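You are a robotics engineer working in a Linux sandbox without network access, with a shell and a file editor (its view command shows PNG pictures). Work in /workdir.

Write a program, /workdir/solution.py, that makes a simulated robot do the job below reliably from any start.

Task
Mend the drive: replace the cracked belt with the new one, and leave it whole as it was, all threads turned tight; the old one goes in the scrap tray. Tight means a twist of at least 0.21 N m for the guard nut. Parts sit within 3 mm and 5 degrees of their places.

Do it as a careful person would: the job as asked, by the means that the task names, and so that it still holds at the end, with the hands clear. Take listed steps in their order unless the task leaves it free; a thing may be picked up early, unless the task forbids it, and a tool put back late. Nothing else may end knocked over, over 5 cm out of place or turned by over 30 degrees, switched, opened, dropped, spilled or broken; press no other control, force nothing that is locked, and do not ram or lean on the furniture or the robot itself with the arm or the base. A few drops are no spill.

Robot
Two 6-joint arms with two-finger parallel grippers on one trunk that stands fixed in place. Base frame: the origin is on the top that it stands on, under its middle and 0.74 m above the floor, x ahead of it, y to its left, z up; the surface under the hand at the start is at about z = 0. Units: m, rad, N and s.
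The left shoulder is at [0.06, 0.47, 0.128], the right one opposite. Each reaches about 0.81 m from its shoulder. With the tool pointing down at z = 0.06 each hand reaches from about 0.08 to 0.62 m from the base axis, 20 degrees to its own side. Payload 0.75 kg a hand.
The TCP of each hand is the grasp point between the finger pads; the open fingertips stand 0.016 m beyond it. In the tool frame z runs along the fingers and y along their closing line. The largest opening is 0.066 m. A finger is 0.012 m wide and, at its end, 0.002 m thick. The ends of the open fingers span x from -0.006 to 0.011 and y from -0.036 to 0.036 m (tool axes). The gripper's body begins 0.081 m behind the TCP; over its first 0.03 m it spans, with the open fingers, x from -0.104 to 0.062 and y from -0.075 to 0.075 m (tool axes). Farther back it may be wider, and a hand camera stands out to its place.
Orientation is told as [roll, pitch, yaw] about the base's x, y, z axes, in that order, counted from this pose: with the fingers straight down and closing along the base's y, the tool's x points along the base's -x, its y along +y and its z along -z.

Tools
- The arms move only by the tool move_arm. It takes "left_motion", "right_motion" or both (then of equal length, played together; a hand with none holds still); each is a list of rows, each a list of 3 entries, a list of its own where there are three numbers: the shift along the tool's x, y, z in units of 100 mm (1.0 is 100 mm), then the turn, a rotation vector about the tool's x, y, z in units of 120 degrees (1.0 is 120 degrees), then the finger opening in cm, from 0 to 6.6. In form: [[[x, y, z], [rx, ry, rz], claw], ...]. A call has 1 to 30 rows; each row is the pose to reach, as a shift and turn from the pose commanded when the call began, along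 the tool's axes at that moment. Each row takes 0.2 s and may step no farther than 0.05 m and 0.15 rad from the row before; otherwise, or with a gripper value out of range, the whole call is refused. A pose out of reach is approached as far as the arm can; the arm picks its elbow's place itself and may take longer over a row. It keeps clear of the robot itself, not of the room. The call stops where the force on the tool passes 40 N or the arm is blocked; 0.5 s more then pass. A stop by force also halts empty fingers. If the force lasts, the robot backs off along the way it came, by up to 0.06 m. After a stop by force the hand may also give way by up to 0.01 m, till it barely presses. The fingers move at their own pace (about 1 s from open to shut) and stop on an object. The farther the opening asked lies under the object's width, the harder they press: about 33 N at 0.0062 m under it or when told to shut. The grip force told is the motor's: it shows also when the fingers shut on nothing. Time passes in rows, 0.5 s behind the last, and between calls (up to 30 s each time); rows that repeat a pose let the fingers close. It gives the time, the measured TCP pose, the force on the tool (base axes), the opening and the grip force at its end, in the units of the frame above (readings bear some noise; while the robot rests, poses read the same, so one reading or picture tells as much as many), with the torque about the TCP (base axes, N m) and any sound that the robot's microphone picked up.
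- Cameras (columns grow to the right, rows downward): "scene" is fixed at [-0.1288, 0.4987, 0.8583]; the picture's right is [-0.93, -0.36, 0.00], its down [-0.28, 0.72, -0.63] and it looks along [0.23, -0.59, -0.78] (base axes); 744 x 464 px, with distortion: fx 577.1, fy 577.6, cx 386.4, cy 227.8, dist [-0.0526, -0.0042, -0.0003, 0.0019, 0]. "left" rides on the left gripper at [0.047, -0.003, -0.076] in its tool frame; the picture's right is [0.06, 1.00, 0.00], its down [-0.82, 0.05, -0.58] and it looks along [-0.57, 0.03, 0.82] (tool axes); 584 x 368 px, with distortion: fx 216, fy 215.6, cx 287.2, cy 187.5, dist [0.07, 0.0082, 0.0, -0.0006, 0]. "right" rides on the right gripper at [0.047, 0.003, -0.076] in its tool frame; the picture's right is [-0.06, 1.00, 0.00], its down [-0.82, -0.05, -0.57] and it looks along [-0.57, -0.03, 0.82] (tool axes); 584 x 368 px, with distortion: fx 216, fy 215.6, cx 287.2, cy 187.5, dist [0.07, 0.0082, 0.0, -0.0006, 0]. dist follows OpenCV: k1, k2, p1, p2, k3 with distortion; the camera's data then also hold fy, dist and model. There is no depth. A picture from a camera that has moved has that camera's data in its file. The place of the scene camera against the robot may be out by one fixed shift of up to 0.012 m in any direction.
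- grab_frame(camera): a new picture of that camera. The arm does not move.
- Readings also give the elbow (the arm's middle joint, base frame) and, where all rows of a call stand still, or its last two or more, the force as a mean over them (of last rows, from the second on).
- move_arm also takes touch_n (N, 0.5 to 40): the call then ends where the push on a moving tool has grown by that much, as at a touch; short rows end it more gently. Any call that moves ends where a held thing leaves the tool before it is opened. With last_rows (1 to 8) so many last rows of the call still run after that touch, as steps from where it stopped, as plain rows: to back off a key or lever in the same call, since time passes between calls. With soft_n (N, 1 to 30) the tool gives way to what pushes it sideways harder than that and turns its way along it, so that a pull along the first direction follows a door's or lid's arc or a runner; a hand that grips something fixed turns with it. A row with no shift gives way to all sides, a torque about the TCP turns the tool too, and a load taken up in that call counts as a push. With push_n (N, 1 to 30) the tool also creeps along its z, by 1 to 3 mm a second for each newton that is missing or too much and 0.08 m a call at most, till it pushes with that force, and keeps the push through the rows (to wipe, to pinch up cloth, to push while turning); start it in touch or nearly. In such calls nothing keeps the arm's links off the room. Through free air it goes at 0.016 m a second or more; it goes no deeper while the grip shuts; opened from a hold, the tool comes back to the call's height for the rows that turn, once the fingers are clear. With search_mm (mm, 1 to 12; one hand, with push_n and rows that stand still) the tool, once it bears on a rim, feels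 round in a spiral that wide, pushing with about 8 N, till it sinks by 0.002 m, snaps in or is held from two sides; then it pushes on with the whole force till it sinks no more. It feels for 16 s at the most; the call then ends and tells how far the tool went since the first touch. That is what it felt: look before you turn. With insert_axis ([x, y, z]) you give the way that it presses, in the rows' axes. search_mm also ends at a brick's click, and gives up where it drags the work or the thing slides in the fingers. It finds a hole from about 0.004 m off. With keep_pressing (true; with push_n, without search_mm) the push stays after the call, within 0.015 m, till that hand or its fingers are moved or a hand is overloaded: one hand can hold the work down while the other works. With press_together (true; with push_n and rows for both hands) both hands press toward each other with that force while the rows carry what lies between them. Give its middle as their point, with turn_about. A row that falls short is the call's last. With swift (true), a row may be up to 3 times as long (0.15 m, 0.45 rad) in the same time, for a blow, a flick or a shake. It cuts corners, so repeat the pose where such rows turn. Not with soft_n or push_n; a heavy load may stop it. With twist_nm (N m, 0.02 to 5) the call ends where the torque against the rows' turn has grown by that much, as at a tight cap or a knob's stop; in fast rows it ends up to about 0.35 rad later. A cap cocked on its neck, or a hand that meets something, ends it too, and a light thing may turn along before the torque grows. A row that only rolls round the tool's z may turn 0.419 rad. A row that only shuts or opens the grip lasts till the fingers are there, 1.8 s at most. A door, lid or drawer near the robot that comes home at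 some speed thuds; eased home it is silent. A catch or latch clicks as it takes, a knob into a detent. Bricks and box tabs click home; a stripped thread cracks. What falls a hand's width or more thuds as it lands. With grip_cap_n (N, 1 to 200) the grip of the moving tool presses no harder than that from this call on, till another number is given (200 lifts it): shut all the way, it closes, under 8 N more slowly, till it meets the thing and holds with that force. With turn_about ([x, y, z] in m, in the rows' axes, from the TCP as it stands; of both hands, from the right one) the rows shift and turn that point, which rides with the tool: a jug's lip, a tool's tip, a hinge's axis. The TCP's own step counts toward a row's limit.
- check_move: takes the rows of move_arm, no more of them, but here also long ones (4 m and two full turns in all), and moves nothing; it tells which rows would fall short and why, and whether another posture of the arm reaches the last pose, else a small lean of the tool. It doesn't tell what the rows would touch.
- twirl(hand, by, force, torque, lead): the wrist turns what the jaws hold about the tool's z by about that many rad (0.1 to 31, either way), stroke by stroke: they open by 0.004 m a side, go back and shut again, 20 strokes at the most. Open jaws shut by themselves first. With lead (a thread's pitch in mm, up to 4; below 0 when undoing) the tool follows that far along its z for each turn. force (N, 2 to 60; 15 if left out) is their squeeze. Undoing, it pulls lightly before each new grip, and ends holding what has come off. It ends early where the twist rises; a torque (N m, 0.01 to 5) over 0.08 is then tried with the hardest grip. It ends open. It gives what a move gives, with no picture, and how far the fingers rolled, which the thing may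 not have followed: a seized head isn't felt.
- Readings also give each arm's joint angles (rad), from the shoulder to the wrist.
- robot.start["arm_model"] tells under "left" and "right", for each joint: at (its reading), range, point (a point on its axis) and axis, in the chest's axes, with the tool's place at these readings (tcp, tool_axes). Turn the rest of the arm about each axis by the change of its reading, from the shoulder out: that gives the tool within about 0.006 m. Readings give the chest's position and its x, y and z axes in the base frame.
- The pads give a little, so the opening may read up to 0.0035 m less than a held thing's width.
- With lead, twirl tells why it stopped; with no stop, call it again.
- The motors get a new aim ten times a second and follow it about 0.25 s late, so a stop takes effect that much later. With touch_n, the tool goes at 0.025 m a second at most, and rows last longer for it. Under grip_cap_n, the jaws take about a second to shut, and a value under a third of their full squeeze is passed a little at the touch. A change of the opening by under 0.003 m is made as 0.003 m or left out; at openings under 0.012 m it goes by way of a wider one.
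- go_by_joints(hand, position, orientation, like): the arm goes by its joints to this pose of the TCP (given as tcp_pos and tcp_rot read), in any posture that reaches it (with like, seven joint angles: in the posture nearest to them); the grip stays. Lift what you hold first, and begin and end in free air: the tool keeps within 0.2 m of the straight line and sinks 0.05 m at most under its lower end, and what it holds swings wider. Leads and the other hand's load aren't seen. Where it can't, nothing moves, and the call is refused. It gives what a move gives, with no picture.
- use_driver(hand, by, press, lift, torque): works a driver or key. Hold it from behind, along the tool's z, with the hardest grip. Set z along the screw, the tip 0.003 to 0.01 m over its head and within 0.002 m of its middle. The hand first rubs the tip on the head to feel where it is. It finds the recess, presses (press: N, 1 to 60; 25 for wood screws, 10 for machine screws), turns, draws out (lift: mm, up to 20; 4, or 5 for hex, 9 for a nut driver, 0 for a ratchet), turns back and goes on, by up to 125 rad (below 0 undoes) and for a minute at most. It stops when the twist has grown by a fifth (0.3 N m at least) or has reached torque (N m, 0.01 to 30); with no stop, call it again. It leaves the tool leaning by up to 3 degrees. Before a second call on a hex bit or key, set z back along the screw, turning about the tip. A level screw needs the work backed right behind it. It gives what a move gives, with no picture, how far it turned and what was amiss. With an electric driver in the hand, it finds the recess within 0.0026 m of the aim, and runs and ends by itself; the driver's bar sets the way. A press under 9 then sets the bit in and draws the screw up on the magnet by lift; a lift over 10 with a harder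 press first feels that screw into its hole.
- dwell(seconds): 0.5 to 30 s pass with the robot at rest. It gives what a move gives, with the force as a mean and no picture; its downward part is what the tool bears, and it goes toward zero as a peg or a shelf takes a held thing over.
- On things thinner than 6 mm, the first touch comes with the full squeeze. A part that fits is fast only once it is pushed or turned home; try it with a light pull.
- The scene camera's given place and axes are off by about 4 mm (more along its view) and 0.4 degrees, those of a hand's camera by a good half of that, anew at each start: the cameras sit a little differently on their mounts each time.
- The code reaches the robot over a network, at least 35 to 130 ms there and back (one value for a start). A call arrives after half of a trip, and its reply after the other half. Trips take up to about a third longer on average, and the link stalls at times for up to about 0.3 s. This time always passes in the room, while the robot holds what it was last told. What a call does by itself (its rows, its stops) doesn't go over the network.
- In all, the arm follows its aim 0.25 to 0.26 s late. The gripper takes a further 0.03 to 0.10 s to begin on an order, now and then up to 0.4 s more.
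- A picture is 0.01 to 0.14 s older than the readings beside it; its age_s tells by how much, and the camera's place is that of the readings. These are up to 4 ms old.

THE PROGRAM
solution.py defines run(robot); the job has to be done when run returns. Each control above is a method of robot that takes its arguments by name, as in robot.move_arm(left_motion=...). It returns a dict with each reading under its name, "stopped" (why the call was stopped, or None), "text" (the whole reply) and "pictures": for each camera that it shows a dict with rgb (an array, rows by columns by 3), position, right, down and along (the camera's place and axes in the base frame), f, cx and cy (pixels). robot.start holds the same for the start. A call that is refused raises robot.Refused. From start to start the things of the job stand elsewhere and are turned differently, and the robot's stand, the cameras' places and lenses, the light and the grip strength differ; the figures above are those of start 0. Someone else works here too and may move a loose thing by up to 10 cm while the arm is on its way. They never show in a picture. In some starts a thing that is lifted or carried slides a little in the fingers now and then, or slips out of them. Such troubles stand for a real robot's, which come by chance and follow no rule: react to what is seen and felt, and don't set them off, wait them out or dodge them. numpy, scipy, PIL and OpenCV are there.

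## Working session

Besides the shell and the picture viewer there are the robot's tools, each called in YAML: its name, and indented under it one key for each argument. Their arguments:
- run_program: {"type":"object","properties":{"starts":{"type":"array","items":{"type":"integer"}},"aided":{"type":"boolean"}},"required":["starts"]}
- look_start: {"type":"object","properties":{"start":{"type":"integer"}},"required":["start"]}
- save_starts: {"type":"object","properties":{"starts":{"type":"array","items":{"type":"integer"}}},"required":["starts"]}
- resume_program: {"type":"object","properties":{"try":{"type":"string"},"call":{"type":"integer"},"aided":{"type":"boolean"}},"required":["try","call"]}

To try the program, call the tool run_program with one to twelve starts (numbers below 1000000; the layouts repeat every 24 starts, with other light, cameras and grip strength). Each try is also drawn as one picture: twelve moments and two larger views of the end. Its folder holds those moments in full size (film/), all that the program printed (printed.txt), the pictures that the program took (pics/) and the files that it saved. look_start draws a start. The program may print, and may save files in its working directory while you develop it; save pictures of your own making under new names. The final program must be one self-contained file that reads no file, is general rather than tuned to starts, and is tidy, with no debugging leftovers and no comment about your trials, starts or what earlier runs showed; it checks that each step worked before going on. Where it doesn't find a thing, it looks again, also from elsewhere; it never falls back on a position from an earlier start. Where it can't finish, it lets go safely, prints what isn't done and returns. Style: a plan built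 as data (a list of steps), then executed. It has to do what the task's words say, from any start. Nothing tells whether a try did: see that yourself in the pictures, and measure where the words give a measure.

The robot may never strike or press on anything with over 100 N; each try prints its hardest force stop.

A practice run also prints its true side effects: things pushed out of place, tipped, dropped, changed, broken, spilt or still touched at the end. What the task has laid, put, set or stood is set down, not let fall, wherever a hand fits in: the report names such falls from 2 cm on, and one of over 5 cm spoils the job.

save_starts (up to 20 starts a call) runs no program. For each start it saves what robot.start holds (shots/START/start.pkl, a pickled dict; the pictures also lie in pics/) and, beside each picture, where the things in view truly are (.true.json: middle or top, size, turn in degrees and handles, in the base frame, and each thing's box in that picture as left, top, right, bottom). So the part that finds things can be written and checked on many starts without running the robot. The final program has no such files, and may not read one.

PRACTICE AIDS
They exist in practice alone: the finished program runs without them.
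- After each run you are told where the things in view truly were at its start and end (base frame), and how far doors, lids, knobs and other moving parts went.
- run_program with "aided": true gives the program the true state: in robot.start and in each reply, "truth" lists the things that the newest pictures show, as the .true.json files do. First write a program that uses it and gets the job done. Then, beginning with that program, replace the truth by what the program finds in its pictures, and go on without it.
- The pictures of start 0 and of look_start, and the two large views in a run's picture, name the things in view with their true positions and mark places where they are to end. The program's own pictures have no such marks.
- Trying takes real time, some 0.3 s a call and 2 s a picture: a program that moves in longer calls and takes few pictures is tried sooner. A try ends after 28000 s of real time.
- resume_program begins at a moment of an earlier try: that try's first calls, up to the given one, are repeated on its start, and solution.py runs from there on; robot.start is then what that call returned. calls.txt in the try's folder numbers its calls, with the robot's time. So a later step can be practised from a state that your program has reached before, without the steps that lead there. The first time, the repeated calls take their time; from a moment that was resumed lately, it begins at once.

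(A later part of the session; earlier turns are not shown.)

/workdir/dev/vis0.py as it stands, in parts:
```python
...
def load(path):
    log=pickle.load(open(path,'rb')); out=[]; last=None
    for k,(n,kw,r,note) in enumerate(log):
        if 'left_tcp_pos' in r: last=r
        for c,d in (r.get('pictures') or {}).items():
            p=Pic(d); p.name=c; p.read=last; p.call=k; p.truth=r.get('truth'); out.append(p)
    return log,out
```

```bash
cd /workdir; cat dev/t4.py; cat dev/mont.py; cat solution.py | tail -60; cat shots/0/pics/000_scene.true.json
```

```text
import sys; sys.path.insert(0,'/workdir/dev')
from edge0 import *
P0=dict(gx=.128,gy=.041,gb=.001,hx=.024,hy=.0065,hz=.130,hb=.002,nr=.0147,nz0=.114,nz1=.126,fx=.160,fy=.050,fz=.005,bx=.134,by=.046,px=.137,py=.051,pz=.050,pz0=.046,skirt=.09)
def model(P,like=None):
    g=lambda k:P[k]
    S=[box(-g('gx'),g('gx'),-g('gy')+.002,g('gy')-.002,.105,.108,YELLOW)]+[box(-g('gx'),g('gx'),*sorted([sg*g('gy'),sg*(g('gy')-.003)]),g('skirt'),.108,YELLOW,bevel=g('gb')) for sg in(-1,1)]
    S+=[box(-g('hx'),g('hx'),-g('hy'),g('hy'),.108,g('hz'),BLACK,bevel=g('hb'))]
    for x in (-.112,.112): S+=[disc(x,g('nr'),g('nz0'),g('nz1'),BLACK),disc(x,.009,.108,g('nz0'),BLACK,16),disc(x,.007,g('pz'),.105,METAL,6,False)]
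    S+=[box(-g('fx'),g('fx'),-g('fy'),g('fy'),0,g('fz'),NAVY),box(-g('bx'),g('bx'),-g('by'),g('by'),g('fz'),g('pz0'),BLUE),box(-g('px'),g('px'),-g('py'),g('py'),g('pz0'),g('pz'),METAL)]
    S+=[disc(-.052,.031,.052,.076,BLACK,16,False),disc(.06,.021,.052,.076,BLACK,16,False)]
    return Shape(S,like)
def fitcam(p,parts,mask,sig=np.r_[[.008]*3,[.04]*3],Ls=(14,10,7,4,3,2),first=True):
    T0=p.T.copy(); x=np.zeros(6)
    for it,L in enumerate(([0] if first else [])+list(Ls)):
        E=outline(p,parts,mask)
        if E is None or len(E['u'])<20: return None
        if L==0:
            d,sc=coarse(p,E,mask); s=E['n']@d; ok=np.full(len(s),.1); L=100
        else: s,ok=find(p,E['u'],E['n'],E['paint'],L,mask)
        J=-jac(p,E['X'],E['n'],p.T[:3,3]); dx=np.zeros(6)
        for k in range(4):
            r=s-J@dx; w=ok*E['w']/(1+(r/(L/(1.5 if k==0 else 4)))**2)/max(.5,L/4 if L<50 else 1)**2
            H=J.T@(J*w[:,None])+np.diag(1/sig**2); dx=np.linalg.solve(H,J.T@(w*s)-x/sig**2)
        x+=dx; p.T=nudge(T0,x)
    p.H=J.T@(J*w[:,None]); p.E=E; p.s=r; p.ok=ok; p.x=x
    return x
def loadall(runs):
    out=[]
    for run in runs:
        log,pics=load(f'/workdir/runs/{run}/log.pkl')
        g=[t for t in log[0][2]['truth'] if t['name']=='belt guard'][0]
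        D=flat(*g['centre'][:2],np.radians(g['yaw']))
        for side in ('left','right'):
            hp=[p for p in pics[3:] if p.name==side]
            if not hp: continue
            M,m,r=fit_mount([p for p in hp if p.read[side+'_finger_gap']>.025][:6],side); print(run,side,(m*1000).round(1),r)
            for p in hp:
                p.M=M; p.mask=finger_mask(p,M,p.read[side+'_finger_gap']); p.D=D; p.run=run; p.T=p.told@inv(MOUNT[side])@M; p.log=log; out.append(p)
    return out
if __name__=='__main__':
    pics=loadall([f'005_start{s}' for s in (0,2,5)]); P=dict(P0); keys=list(P)
    import time
    for rnd in range(5):
        sh=model(P); der={k:(model({**P,k:P[k]+1e-5},sh).X-sh.X)/1e-5 for k in keys}
        H=np.diag([1/(.0002 if k in('gx','gy','nz1','skirt') else .004)**2 for k in keys]); b=H@np.array([P0[k]-P[k] for k in keys]); t0=time.time(); good=[]
        for p in pics:
            x=fitcam(p,[(sh,p.D)],p.mask,first=rnd==0,Ls=(14,10,7,4,3) if rnd==0 else (6,4,3))
            if x is None: continue
            good.append(p); E=p.E; L=(6,4,3,2,2)[rnd]; E=p.E=outline(p,[(sh,p.D)],p.mask); s,ok=find(p,E['u'],E['n'],E['paint'],L,p.mask); p.s,p.ok=s,ok
            J=jac(p,E['X'],E['n'],p.T[:3,3]); Jg=np.array([(J[:,:3]*(der[k][E['i']]@p.D[:3,:3].T)).sum(1) for k in keys]).T
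            w=ok*E['w']/(1+(s/(L/2))**2)/.5**2; A=J.T@(J*w[:,None])+np.diag(1/np.r_[[.008]*3,[.04]*3]**2); B=J.T@(Jg*w[:,None])
            H+=Jg.T@(Jg*w[:,None])-B.T@np.linalg.solve(A,B); b+=Jg.T@(w*s)-B.T@np.linalg.solve(A,J.T@(w*s))
        d=np.linalg.solve(H,b)
        for k,v in zip(keys,d): P[k]+=v
        P['gb']=np.clip(P['gb'],.0002,.0014)
        print(rnd,{k:round(float(v)*1000,2) for k,v in P.items()},np.median(np.abs(np.concatenate([p.s[p.ok>.5] for p in good]))),time.time()-t0)
    pickle.dump(good,open('/workdir/dev/fit005.pkl','wb'))
    ims=[draw(p,p.E,p.s,p.ok)[:440,284:884] for p in good[2::5][:15]]
    cv2.imwrite('/workdir/pics/m.png',np.vstack([np.hstack(ims[i:i+3]) for i in range(0,12,3)])[...,::-1])
#!/usr/bin/env python3
import sys,glob,os
from PIL import Image,ImageDraw
def mont(files,out,cols=3,scale=1.0,crop=None):
    ims=[Image.open(f).convert('RGB') for f in files]
    if crop: ims=[i.crop(crop) for i in ims]
    ims=[i.resize((int(i.width*scale),int(i.height*scale)),Image.LANCZOS) for i in ims]
    w=max(i.width for i in ims);h=max(i.height for i in ims)
    W=Image.new('RGB',(w*cols,h*((len(ims)+cols-1)//cols)))
    for k,(i,f) in enumerate(zip(ims,files)):
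        d=ImageDraw.Draw(i); d.rectangle([0,0,7*len(os.path.basename(f)),12],fill=(0,0,0)); d.text((2,0),os.path.basename(f),fill=(255,255,0))
        W.paste(i,((k%cols)*w,(k//cols)*h))
    W.save(out)
if __name__=='__main__':
    import argparse
    a=argparse.ArgumentParser(); a.add_argument('files',nargs='+'); a.add_argument('-o',default='/workdir/pics/m.png'); a.add_argument('-c',type=int,default=3); a.add_argument('-s',type=float,default=1); a.add_argument('--crop',type=int,nargs=4)
    a=a.parse_args(); mont(a.files,a.o,a.c,a.s,a.crop)
R0=np.diag([-1.,1.,-1.])
def rpy2R(r): return Rot.from_euler('xyz',r).as_matrix()@R0
def R2rpy(R): return Rot.from_matrix(R@R0).as_euler('xyz')
class Log:
    def __init__(s,robot): s.r=robot; s.start=robot.start; s.Refused=robot.Refused; s.log=[('start',{},robot.start,None)]; s.note=None; s.last=robot.start
    def __getattr__(s,n):
        f=getattr(s.r,n)
        def g(**kw):
            r=f(**kw); s.log.append((n,kw,r,s.note)); s.note=None
            if 'left_tcp_pos' in r: s.last=r
            return r
        return g
    def save(s): pickle.dump(s.log,open('log.pkl','wb'))
class Arm:
    def __init__(s,robot,side):
        s.r=robot; s.side=side; s.sync(); s.claw=s.last[side+'_finger_gap']*100
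        s.claw=min(s.claw,6.6)
    @property
    def last(s): return s.r.last
    def pose(s): return np.array(s.last[s.side+'_tcp_pos']),rpy2R(s.last[s.side+'_tcp_rot'])
    def sync(s): s.p,s.R=s.pose()
    def show(s,tag=''):
        q,Q=s.pose()
        print(s.side,tag,s.p.round(4),'err',((q-s.p)*1000).round(1),np.degrees(Rot.from_matrix(Q@s.R.T).as_rotvec()).round(1),'F',s.last[s.side+'_wrist_force'],'T',s.last[s.side+'_torque'],'gap',s.last[s.side+'_finger_gap'],s.last[s.side+'_gripper_force'],'stop',s.last['stopped'],'t',s.last['clock'])
    def go(s,p,rpy=None,claw=None,step=0.04,hold=0,**kw):
        p=np.array(p,float); R=s.R if rpy is None else (rpy2R(rpy) if np.ndim(rpy)==1 else rpy)
        if claw is not None: s.claw=claw
        d=s.R.T@(p-s.p); rv=Rot.from_matrix(s.R.T@R).as_rotvec()
        n=int(max(1,np.ceil(np.linalg.norm(d)/step),np.ceil(np.linalg.norm(rv)/0.14)))
        rows=[[list(d*k/n*10),list(rv*k/n/np.radians(120)),s.claw] for k in range(1,n+1)]
        rows+=[rows[-1]]*hold
        s.r.note=(s.side,p,R)
        s.r.move_arm(**{s.side+'_motion':rows},**kw)
        s.p,s.R=p,R
        s.show('go')
        return s.last
    def pic(s): return s.r.grab_frame(camera=s.side)
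def run(robot):
    r=Log(robot)
    try: main(r)
    finally: r.save()
def main(robot):
    g=[t for t in robot.start['truth'] if t['name']=='belt guard'][0]
    c=np.array(g['centre']); sg=1 if c[1]>0 else -1
    N=Arm(robot,'left' if sg>0 else 'right'); F=Arm(robot,'right' if sg>0 else 'left')
    F.go([0.2,-sg*0.3,0.3],[0,0,0])
    d=np.radians
    views=[(0.05,0.0,0.24,0),(0.04,0.05,0.18,0),(0.0,0.12,0.2,-45),(0,0.17,0.2,-90),(0,0.1,0.17,-90),(0,0.0,0.17,-90),(0.02,-0.1,0.18,-90),(0.03,-0.1,0.18,-20),(0.02,-0.1,0.2,60),(0.0,-0.08,0.18,90),(0,0.02,0.18,90),(0,0.1,0.18,90),(-0.06,0.1,0.2,30),(-0.09,0.08,0.16,0),(-0.1,0.15,0.1,-30)]
    for k,(x,y,z,yaw) in enumerate(views):
        N.go([c[0]+x,c[1]+sg*y,z],[0,0,d(sg*yaw)],claw=[6.6,5,3,1.5,0][k%5],hold=3); N.pic()
    N.go([c[0],c[1]+sg*0.1,0.2],[0,0,d(-sg*60)],claw=6.6); N.pic()
    p=N.p.copy()
    for ax in range(3):
        for k in [1,2,3,4,6,8,7,6,5,4,2,0,-2,-4,-6,-5,-3,0]:
            e=np.zeros(3); e[ax]=k*0.001
            N.go(p+e)
        N.pic()
    N.go([0.2,sg*0.3,0.3],[0,0,0])
    for k,(x,y,z,yaw) in enumerate([(0.03,-0.15,0.2,90),(0.02,-0.1,0.17,90),(0.0,-0.05,0.16,90),(0.03,-0.08,0.18,0),(0.02,-0.06,0.17,-80)]):
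        F.go([c[0]+x,c[1]+sg*y,z],[0,0,d(sg*yaw)],claw=[6.6,5,3,1.5,0][k%5],hold=3); F.pic()
{"time_s": 0.0, "things": [{"name": "new belt", "centre": [0.023, -0.132, 0.008], "size": [0.162, 0.06, 0.015], "yaw": 31.0, "tilt": 0, "foot_top_z": [0.0, 0.015], "box": [390, 226, 478, 258]}, {"name": "belt guard", "centre": [0.12, 0.1, 0.11], "size": [0.256, 0.082, 0.04], "yaw": -90.0, "tilt": 0, "foot_top_z": [0.09, 0.13], "box": [263, 229, 385, 386]}, {"name": "guard nut", "centre": [0.12, 0.212, 0.117], "size": [0.03, 0.03, 0.018], "yaw": -90.0, "tilt": 0, "foot_top_z": [0.108, 0.126], "box": [282, 346, 304, 370]}, {"name": "guard nut", "centre": [0.12, -0.012, 0.117], "size": [0.03, 0.03, 0.018], "yaw": -90.0, "tilt": 0, "foot_top_z": [0.108, 0.126], "box": [347, 229, 366, 248]}, {"name": "scrap tray", "top": [0.195, -0.22, 0.008], "size": [0.196, 0.106], "yaw": 90.0}, {"name": "leaflet", "centre": [0.397, 0.025, 0.133], "size": [0.42, 0.193, 0.265], "yaw": -89.0, "tilt": 0, "foot_top_z": [0.0, 0.265], "box": [51, 57, 310, 358]}, {"name": "scrap tray", "centre": [0.195, -0.22, 0.023], "size": [0.24, 0.15, 0.045], "yaw": -90.0, "tilt": 0, "foot_top_z": [0.0, 0.045], "box": [304, 125, 422, 238]}]}
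```

View /workdir/start0/pics/000_scene.png

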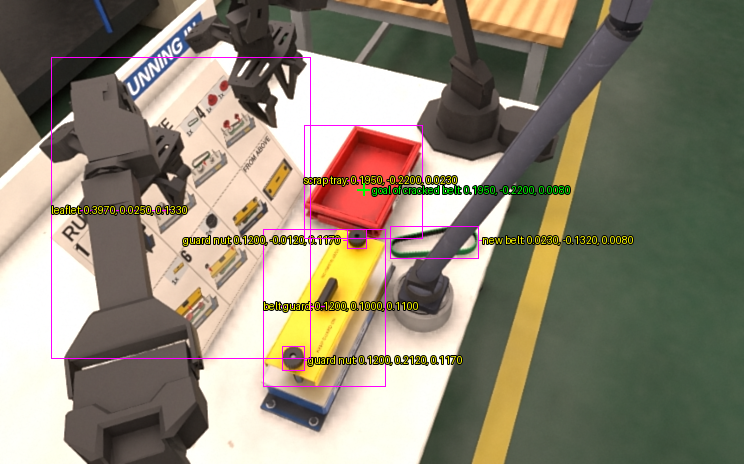

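```bash
cd /workdir; ls runs/005_start0/pics | head -40; python3 dev/mont.py $(ls runs/005_start0/pics/*left.png | head -12) -c 3 -s 0.9
```

```text
000_left.json
000_left.png
000_right.json
000_right.png
000_scene.json
000_scene.png
003_left.json
003_left.png
006_left.json
006_left.png
008_left.json
008_left.png
010_left.json
010_left.png
013_left.json
013_left.png
015_left.json
015_left.png
017_left.json
017_left.png
020_left.json
020_left.png
022_left.json
022_left.png
025_left.json
025_left.png
027_left.json
027_left.png
029_left.json
029_left.png
032_left.json
032_left.png
034_left.json
034_left.png
036_left.json
036_left.png
039_left.json
039_left.png
060_left.json
060_left.png
```

View /workdir/pics/m.png

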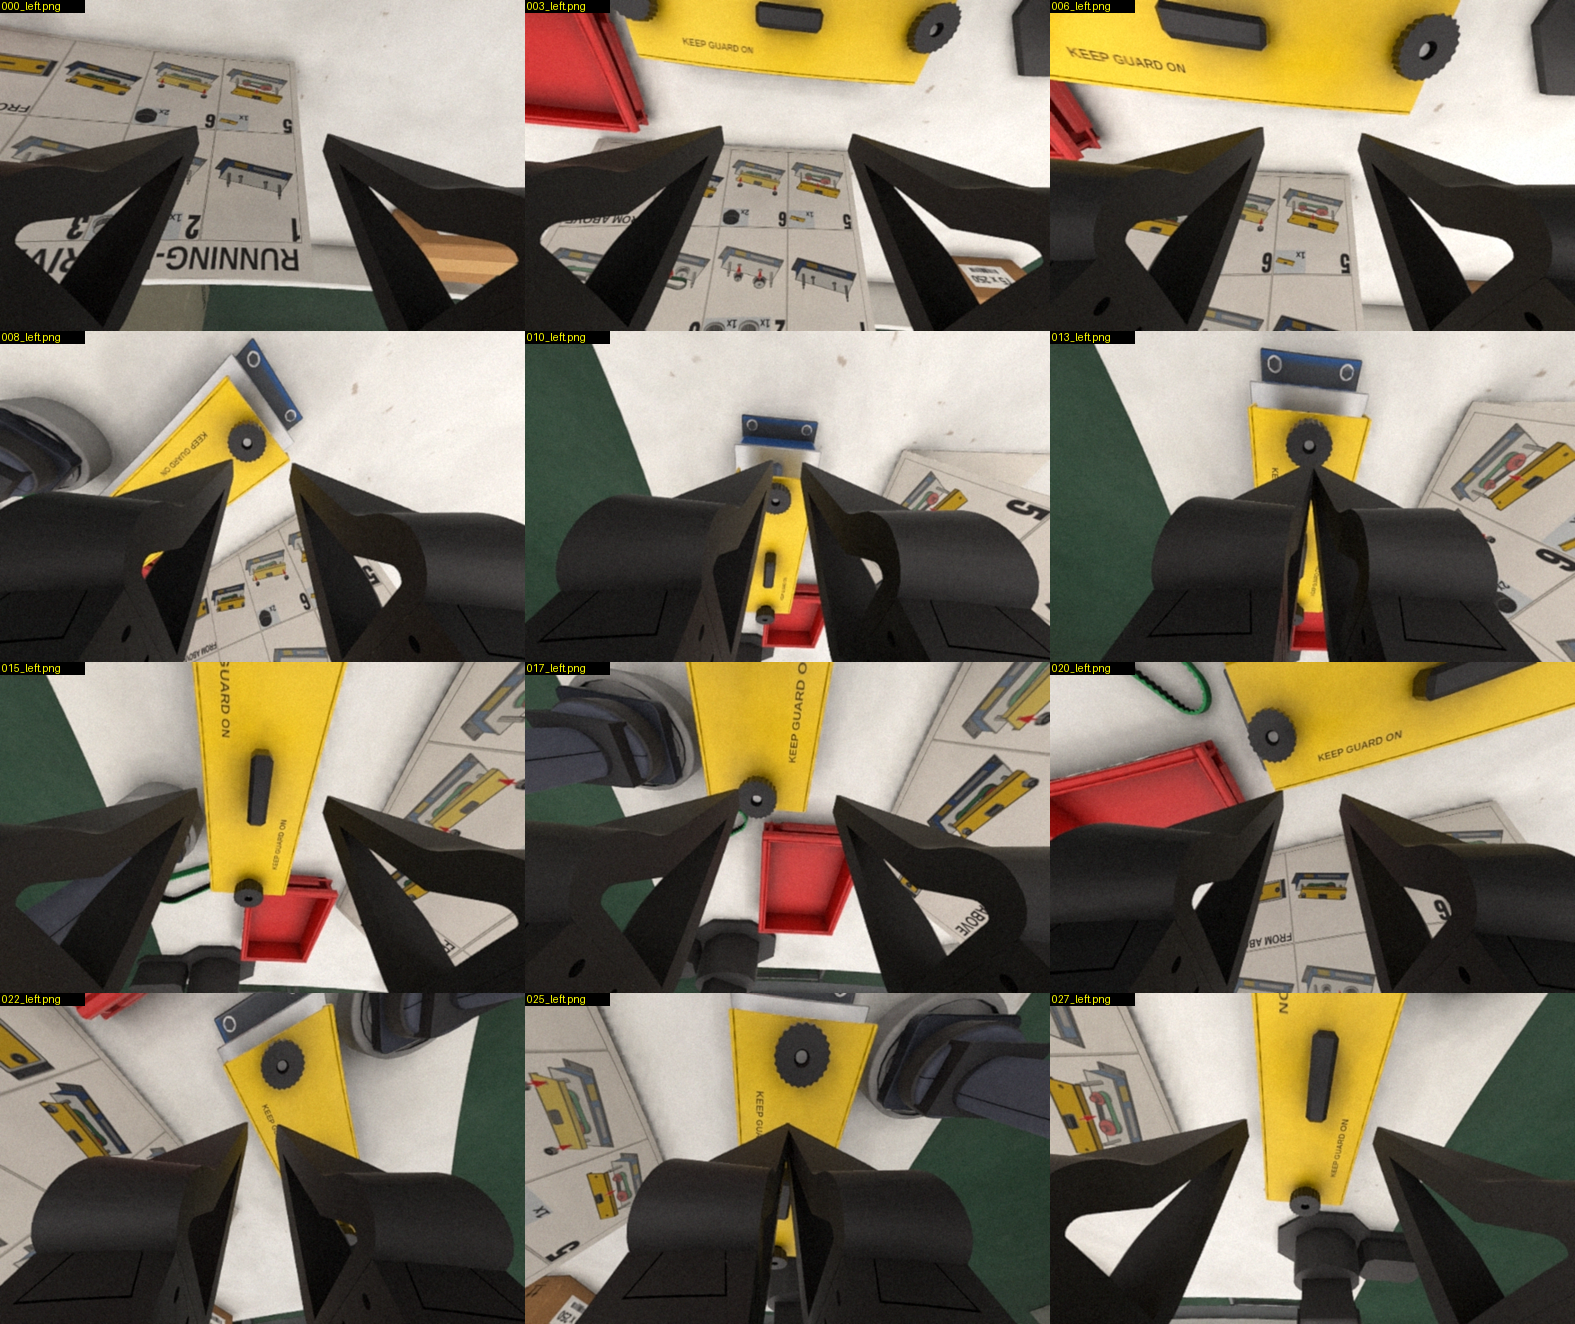

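```bash
cd /workdir; cat dev/t6.py; echo ------; cat dev/t7.py; echo -----; head -20 runs/005_start0/calls.txt; python3 - <<'E'
import pickle
s=pickle.load(open('shots/0/start.pkl','rb'))
print(s['arm_model']); print(s['text'][:1500])
E
```

```text
import sys; sys.path.insert(0,'/workdir/dev')
from edge0 import *; from kin0 import *
pics=pickle.load(open('/workdir/dev/fit005.pkl','rb'))
def skew(v): return np.cross(np.eye(3),v)
groups={}
for p in pics:
    K=Kin(p.log[0][2],p.name); p.Tr=tcp(p.read,p.name); p.q=K.ik(p.Tr,K.read(p.read)); p.K_=K
    note=p.log[p.call-1][3]; p.lag=K.ik(pose(note[1],note[2]),p.q)-p.q
    groups.setdefault((p.run,p.name),[]).append(p)
def design(p,terms,src):
    T,J,P=p.K_.fk(p.q); Tr=p.Tr if src=='tcp' else p.told@inv(MOUNT[p.name]); cols=[];sig=[]
    R=T[:3,:3]
    for t in terms:
        if t=='off': cols.append(J); sig+=[.05]*6
        if t=='shift': cols.append(np.eye(6)[:,:3]); sig+=[.01]*3
        if t=='turn': cols.append(np.eye(6)[:,3:]); sig+=[.04]*3
        if t=='toolshift': cols.append(np.vstack([R,np.zeros((3,3))])); sig+=[.002]*3
        if t=='toolturn': cols.append(np.vstack([np.zeros((3,3)),R])); sig+=[.005]*3
        if t=='gain': cols.append(J*(p.q-[1.3,0,1.6,0,1.5,1.3])); sig+=[.01]*6
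        if t=='lag': cols.append(J*np.tanh(p.lag/.005)); sig+=[.003]*6
        if t=='lin': 
            d=T[:3,3]-[.15,0,.15]; cols.append(np.kron(np.eye(6),d[None])); sig+=[.01]*9+[.04]*9
    A=np.hstack(cols); C=np.eye(6); C[:3,3:]=-skew(p.T[:3,3]-T[:3,3]).T*-1
    C[:3,3:]=np.cross(np.eye(3),p.T[:3,3]-T[:3,3]).T
    y=diff(p.T@inv(p.M),Tr); cov=np.linalg.inv(C.T@(p.H+np.eye(6))@C)
    return A,np.array(sig),y,cov
for src in ('tcp','cam'):
  for terms in (['off'],['shift','turn'],['off','shift'],['off','shift','toolshift','toolturn'],['off','shift','toolshift','toolturn','gain'],['off','shift','toolshift','toolturn','lag'],['shift','turn','toolshift','toolturn','lin']):
    rs=[];ps=[]
    for k,g in groups.items():
        Ds=[design(p,terms,src) for p in g]; sig=Ds[0][1]; Q=np.diag(np.r_[[.0003]*3,[.002]*3]**2)
        H=np.diag(1/sig**2)+sum(A.T@np.linalg.solve(c+Q,A) for A,_,y,c in Ds); b=sum(A.T@np.linalg.solve(c+Q,y) for A,_,y,c in Ds); x=np.linalg.solve(H,b)
        if len(g)>8:
            ps.append(x)
            for A,_,y,c in Ds:
                if np.sqrt(np.diag(c))[:3].max()<.0004:
                    W=np.linalg.inv(c+Q); x1=np.linalg.solve(H-A.T@W@A,b-A.T@W@y); rs.append(y-A@x1)
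    rs=np.array(rs); print(src,terms,len(rs),(np.sqrt((rs**2).mean(0))*[1000,1000,1000,57.3,57.3,57.3]).round(2))
    if src=='cam' and len(terms) in (2,4): print((np.array(ps)*1000).round(1))
print()
terms=['off','shift','toolshift','toolturn']
for k,g in groups.items():
    if len(g)<8: continue
    Ds=[design(p,terms,'cam') for p in g]; sig=Ds[0][1]; Q=np.diag(np.r_[[.0003]*3,[.002]*3]**2)
    H=np.diag(1/sig**2)+sum(A.T@np.linalg.solve(c+Q,A) for A,_,y,c in Ds); b=sum(A.T@np.linalg.solve(c+Q,y) for A,_,y,c in Ds); x=np.linalg.solve(H,b)
    print(k)
    for p,(A,_,y,c) in zip(g,Ds):
        s=[1000,1000,1000,57.3,57.3,57.3]; R=p.Tr[:3,:3]; r=y-A@x
        print('%3d'%p.call,p.Tr[:3,3].round(2),p.q.round(1),(r*s).round(1),'tool',(np.r_[R.T@r[:3],R.T@r[3:]]*s).round(1),'sd',(np.sqrt(np.diag(c))*s).round(1),(diff(p.told@inv(MOUNT[p.name]),p.Tr)*s).round(1)[:3])
------
import sys; sys.path.insert(0,'/workdir/dev')
from vis0 import *; from kin0 import *
for s in (0,2,5):
  log=pickle.load(open(f'/workdir/runs/005_start{s}/log.pkl','rb')); st=log[0][2]
  for side in ('left','right'):
    K=Kin(st,side); C=pose(st[side+'_tcp_pos'],R0); rows=[]
    for n,kw,r,note in log[1:]:
        if side+'_motion' not in kw: continue
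        a=kw[side+'_motion'][-1]; C=C@pose(np.array(a[0])/10,rot(np.array(a[1])*np.radians(120)))
        q0=K.read(r); q=K.ik(tcp(r,side),q0); qc=K.ik(C,q); J=K.fk(q)[1]
        tau=J.T@np.r_[r[side+'_wrist_force'],r[side+'_torque']]
        rows.append(np.r_[q,qc-q,tau,q0])
    A=np.array(rows)
    if len(A)<20: 
        print((A[:,6:12]*1000).round(0)); continue
    print(s,side)
    for j in range(6):
        c=np.polyfit(A[:,12+j],A[:,6+j],1); print(' j',j,'k %.1f'%(1/c[0]),'off %.1f'%(c[1]*1000),'res %.1f'%(1000*np.std(A[:,6+j]-np.polyval(c,A[:,12+j]))),'lag range',(np.percentile(A[:,6+j],[2,15,85,98])*1000).round(0),'tau',np.percentile(A[:,12+j],[2,15,85,98]).round(2))
    if s==0:
        for k in range(16,70): print(((A[k,:6]-A[15,:6])*1000).round(1),((A[k,18:]-A[15,18:])*1000).round(0),((A[k,:6]+A[k,6:12]-A[15,:6])*1000).round(1),A[k,12:18].round(2))
-----
1 1.8 s move_arm
2 4.0 s move_arm
3 4.1 s grab_frame
4 5.7 s move_arm
5 5.7 s grab_frame
6 8.1 s move_arm
7 8.2 s grab_frame
8 10.5 s move_arm
9 10.6 s grab_frame
10 12.2 s move_arm
11 12.2 s grab_frame
12 14.0 s move_arm
13 14.1 s grab_frame
14 15.8 s move_arm
15 15.9 s grab_frame
16 18.9 s move_arm
17 19.0 s grab_frame
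18 22.2 s move_arm
19 22.2 s grab_frame
20 24.2 s move_arm
{'left': {'at': [0.87354, 0.13422, 0.0, 1.224, 0.00017, 1.79455, 0.87214], 'range': [[-3.05433, 3.05433], [-1.81514, 1.22173], [0.0, 0.0], [0.03491, 3.10669], [-3.05433, 3.05433], [-1.8326, 2.19911], [-3.05433, 3.05433]], 'point': [[0.06, 0.47, -0.048], [0.06, 0.47, 0.0], [0.06, 0.47, 0.0], [0.1237, 0.394, 0.2894], [0.2492, 0.2441, 0.3316], [0.312, 0.1692, 0.3527], [0.3112, 0.17, 0.2479]], 'axis': [[0.0, 0.0, -1.0], [0.7666, 0.6421, 0.0], [0.0, 0.0, 0.0], [0.7666, 0.6421, 0.0], [-0.6277, 0.7493, -0.211], [0.7666, 0.6421, -0.0002], [0.0073, -0.0084, 0.9999]], 'slides': [False, False, False, False, False, False, False], 'tcp': [0.3106, 0.1708, 0.1529], 'tool_axes': [[-1.0, 0.0006, 0.0065], [0.0006, 1.0, 0.0084], [-0.0065, 0.0084, -0.9999]]}, 'right': {'at': [1.0554, 0.33859, 0.0, 0.93253, 0.00035, 1.88251, 1.05924], 'range': [[-3.05433, 3.05433], [-1.81514, 1.22173], [0.0, 0.0], [0.03491, 3.10669], [-3.05433, 3.05433], [-1.8326, 2.19911], [-3.05433, 3.05433]], 'point': [[0.06, -0.47, -0.048], [0.06, -0.47, 0.0], [0.06, -0.47, 0.0], [0.1368, -0.3344, 0.2632], [0.231, -0.1681, 0.3223], [0.278, -0.085, 0.3518], [0.2774, -0.0861, 0.247]], 'axis': [[0.0, 0.0, 1.0], [-0.8701, 0.4928, 0.0], [0.0, 0.0, 0.0], [-0.8701, 0.4928, 0.0], [0.4708, 0.8314, 0.2952], [-0.8702, 0.4927, 0.0004], [-0.0063, -0.0103, -0.9999]], 'slides': [False, False, False, False, False, False, False], 'tcp': [0.2769, -0.0871, 0.152], 'tool_axes': [[-1.0, 0.0045, 0.0055], [0.0045, 0.9999, -0.0103], [-0.0055, -0.0103, -0.9999]]}}
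clock: 0.0
left_tcp_pos: [0.3106, 0.1706, 0.2811]
left_tcp_rot: [0.009, 0.007, 0.0]
left_wrist_force: [0.6, -0.2, 0.1]
left_torque: [-0.02, 0.01, -0.02]
left_finger_gap: 0.0659
left_gripper_force: 0.1
left_joint angles: [0.873, 0.134, 0.0, 1.223, 0.0, 1.794, 0.873]
left_elbow: [0.124, 0.394, 0.4169]
right_tcp_pos: [0.2768, -0.0869, 0.2799]
right_tcp_rot: [-0.011, 0.005, -0.004]
right_wrist_force: [-0.1, 0.2, 0.0]
right_torque: [-0.06, 0.01, 0.0]
right_finger_gap: 0.0659
right_gripper_force: 0.0
right_joint angles: [1.056, 0.339, 0.0, 0.932, 0.0, 1.883, 1.059]
right_elbow: [0.1371, -0.334, 0.3911]
chest position: [0.0001, 0.0, 0.128]
chest axes: [[1.0, 0.0004, 0.0], [-0.0004, 1.0, 0.0], [0.0, 0.0, 1.0]]
```

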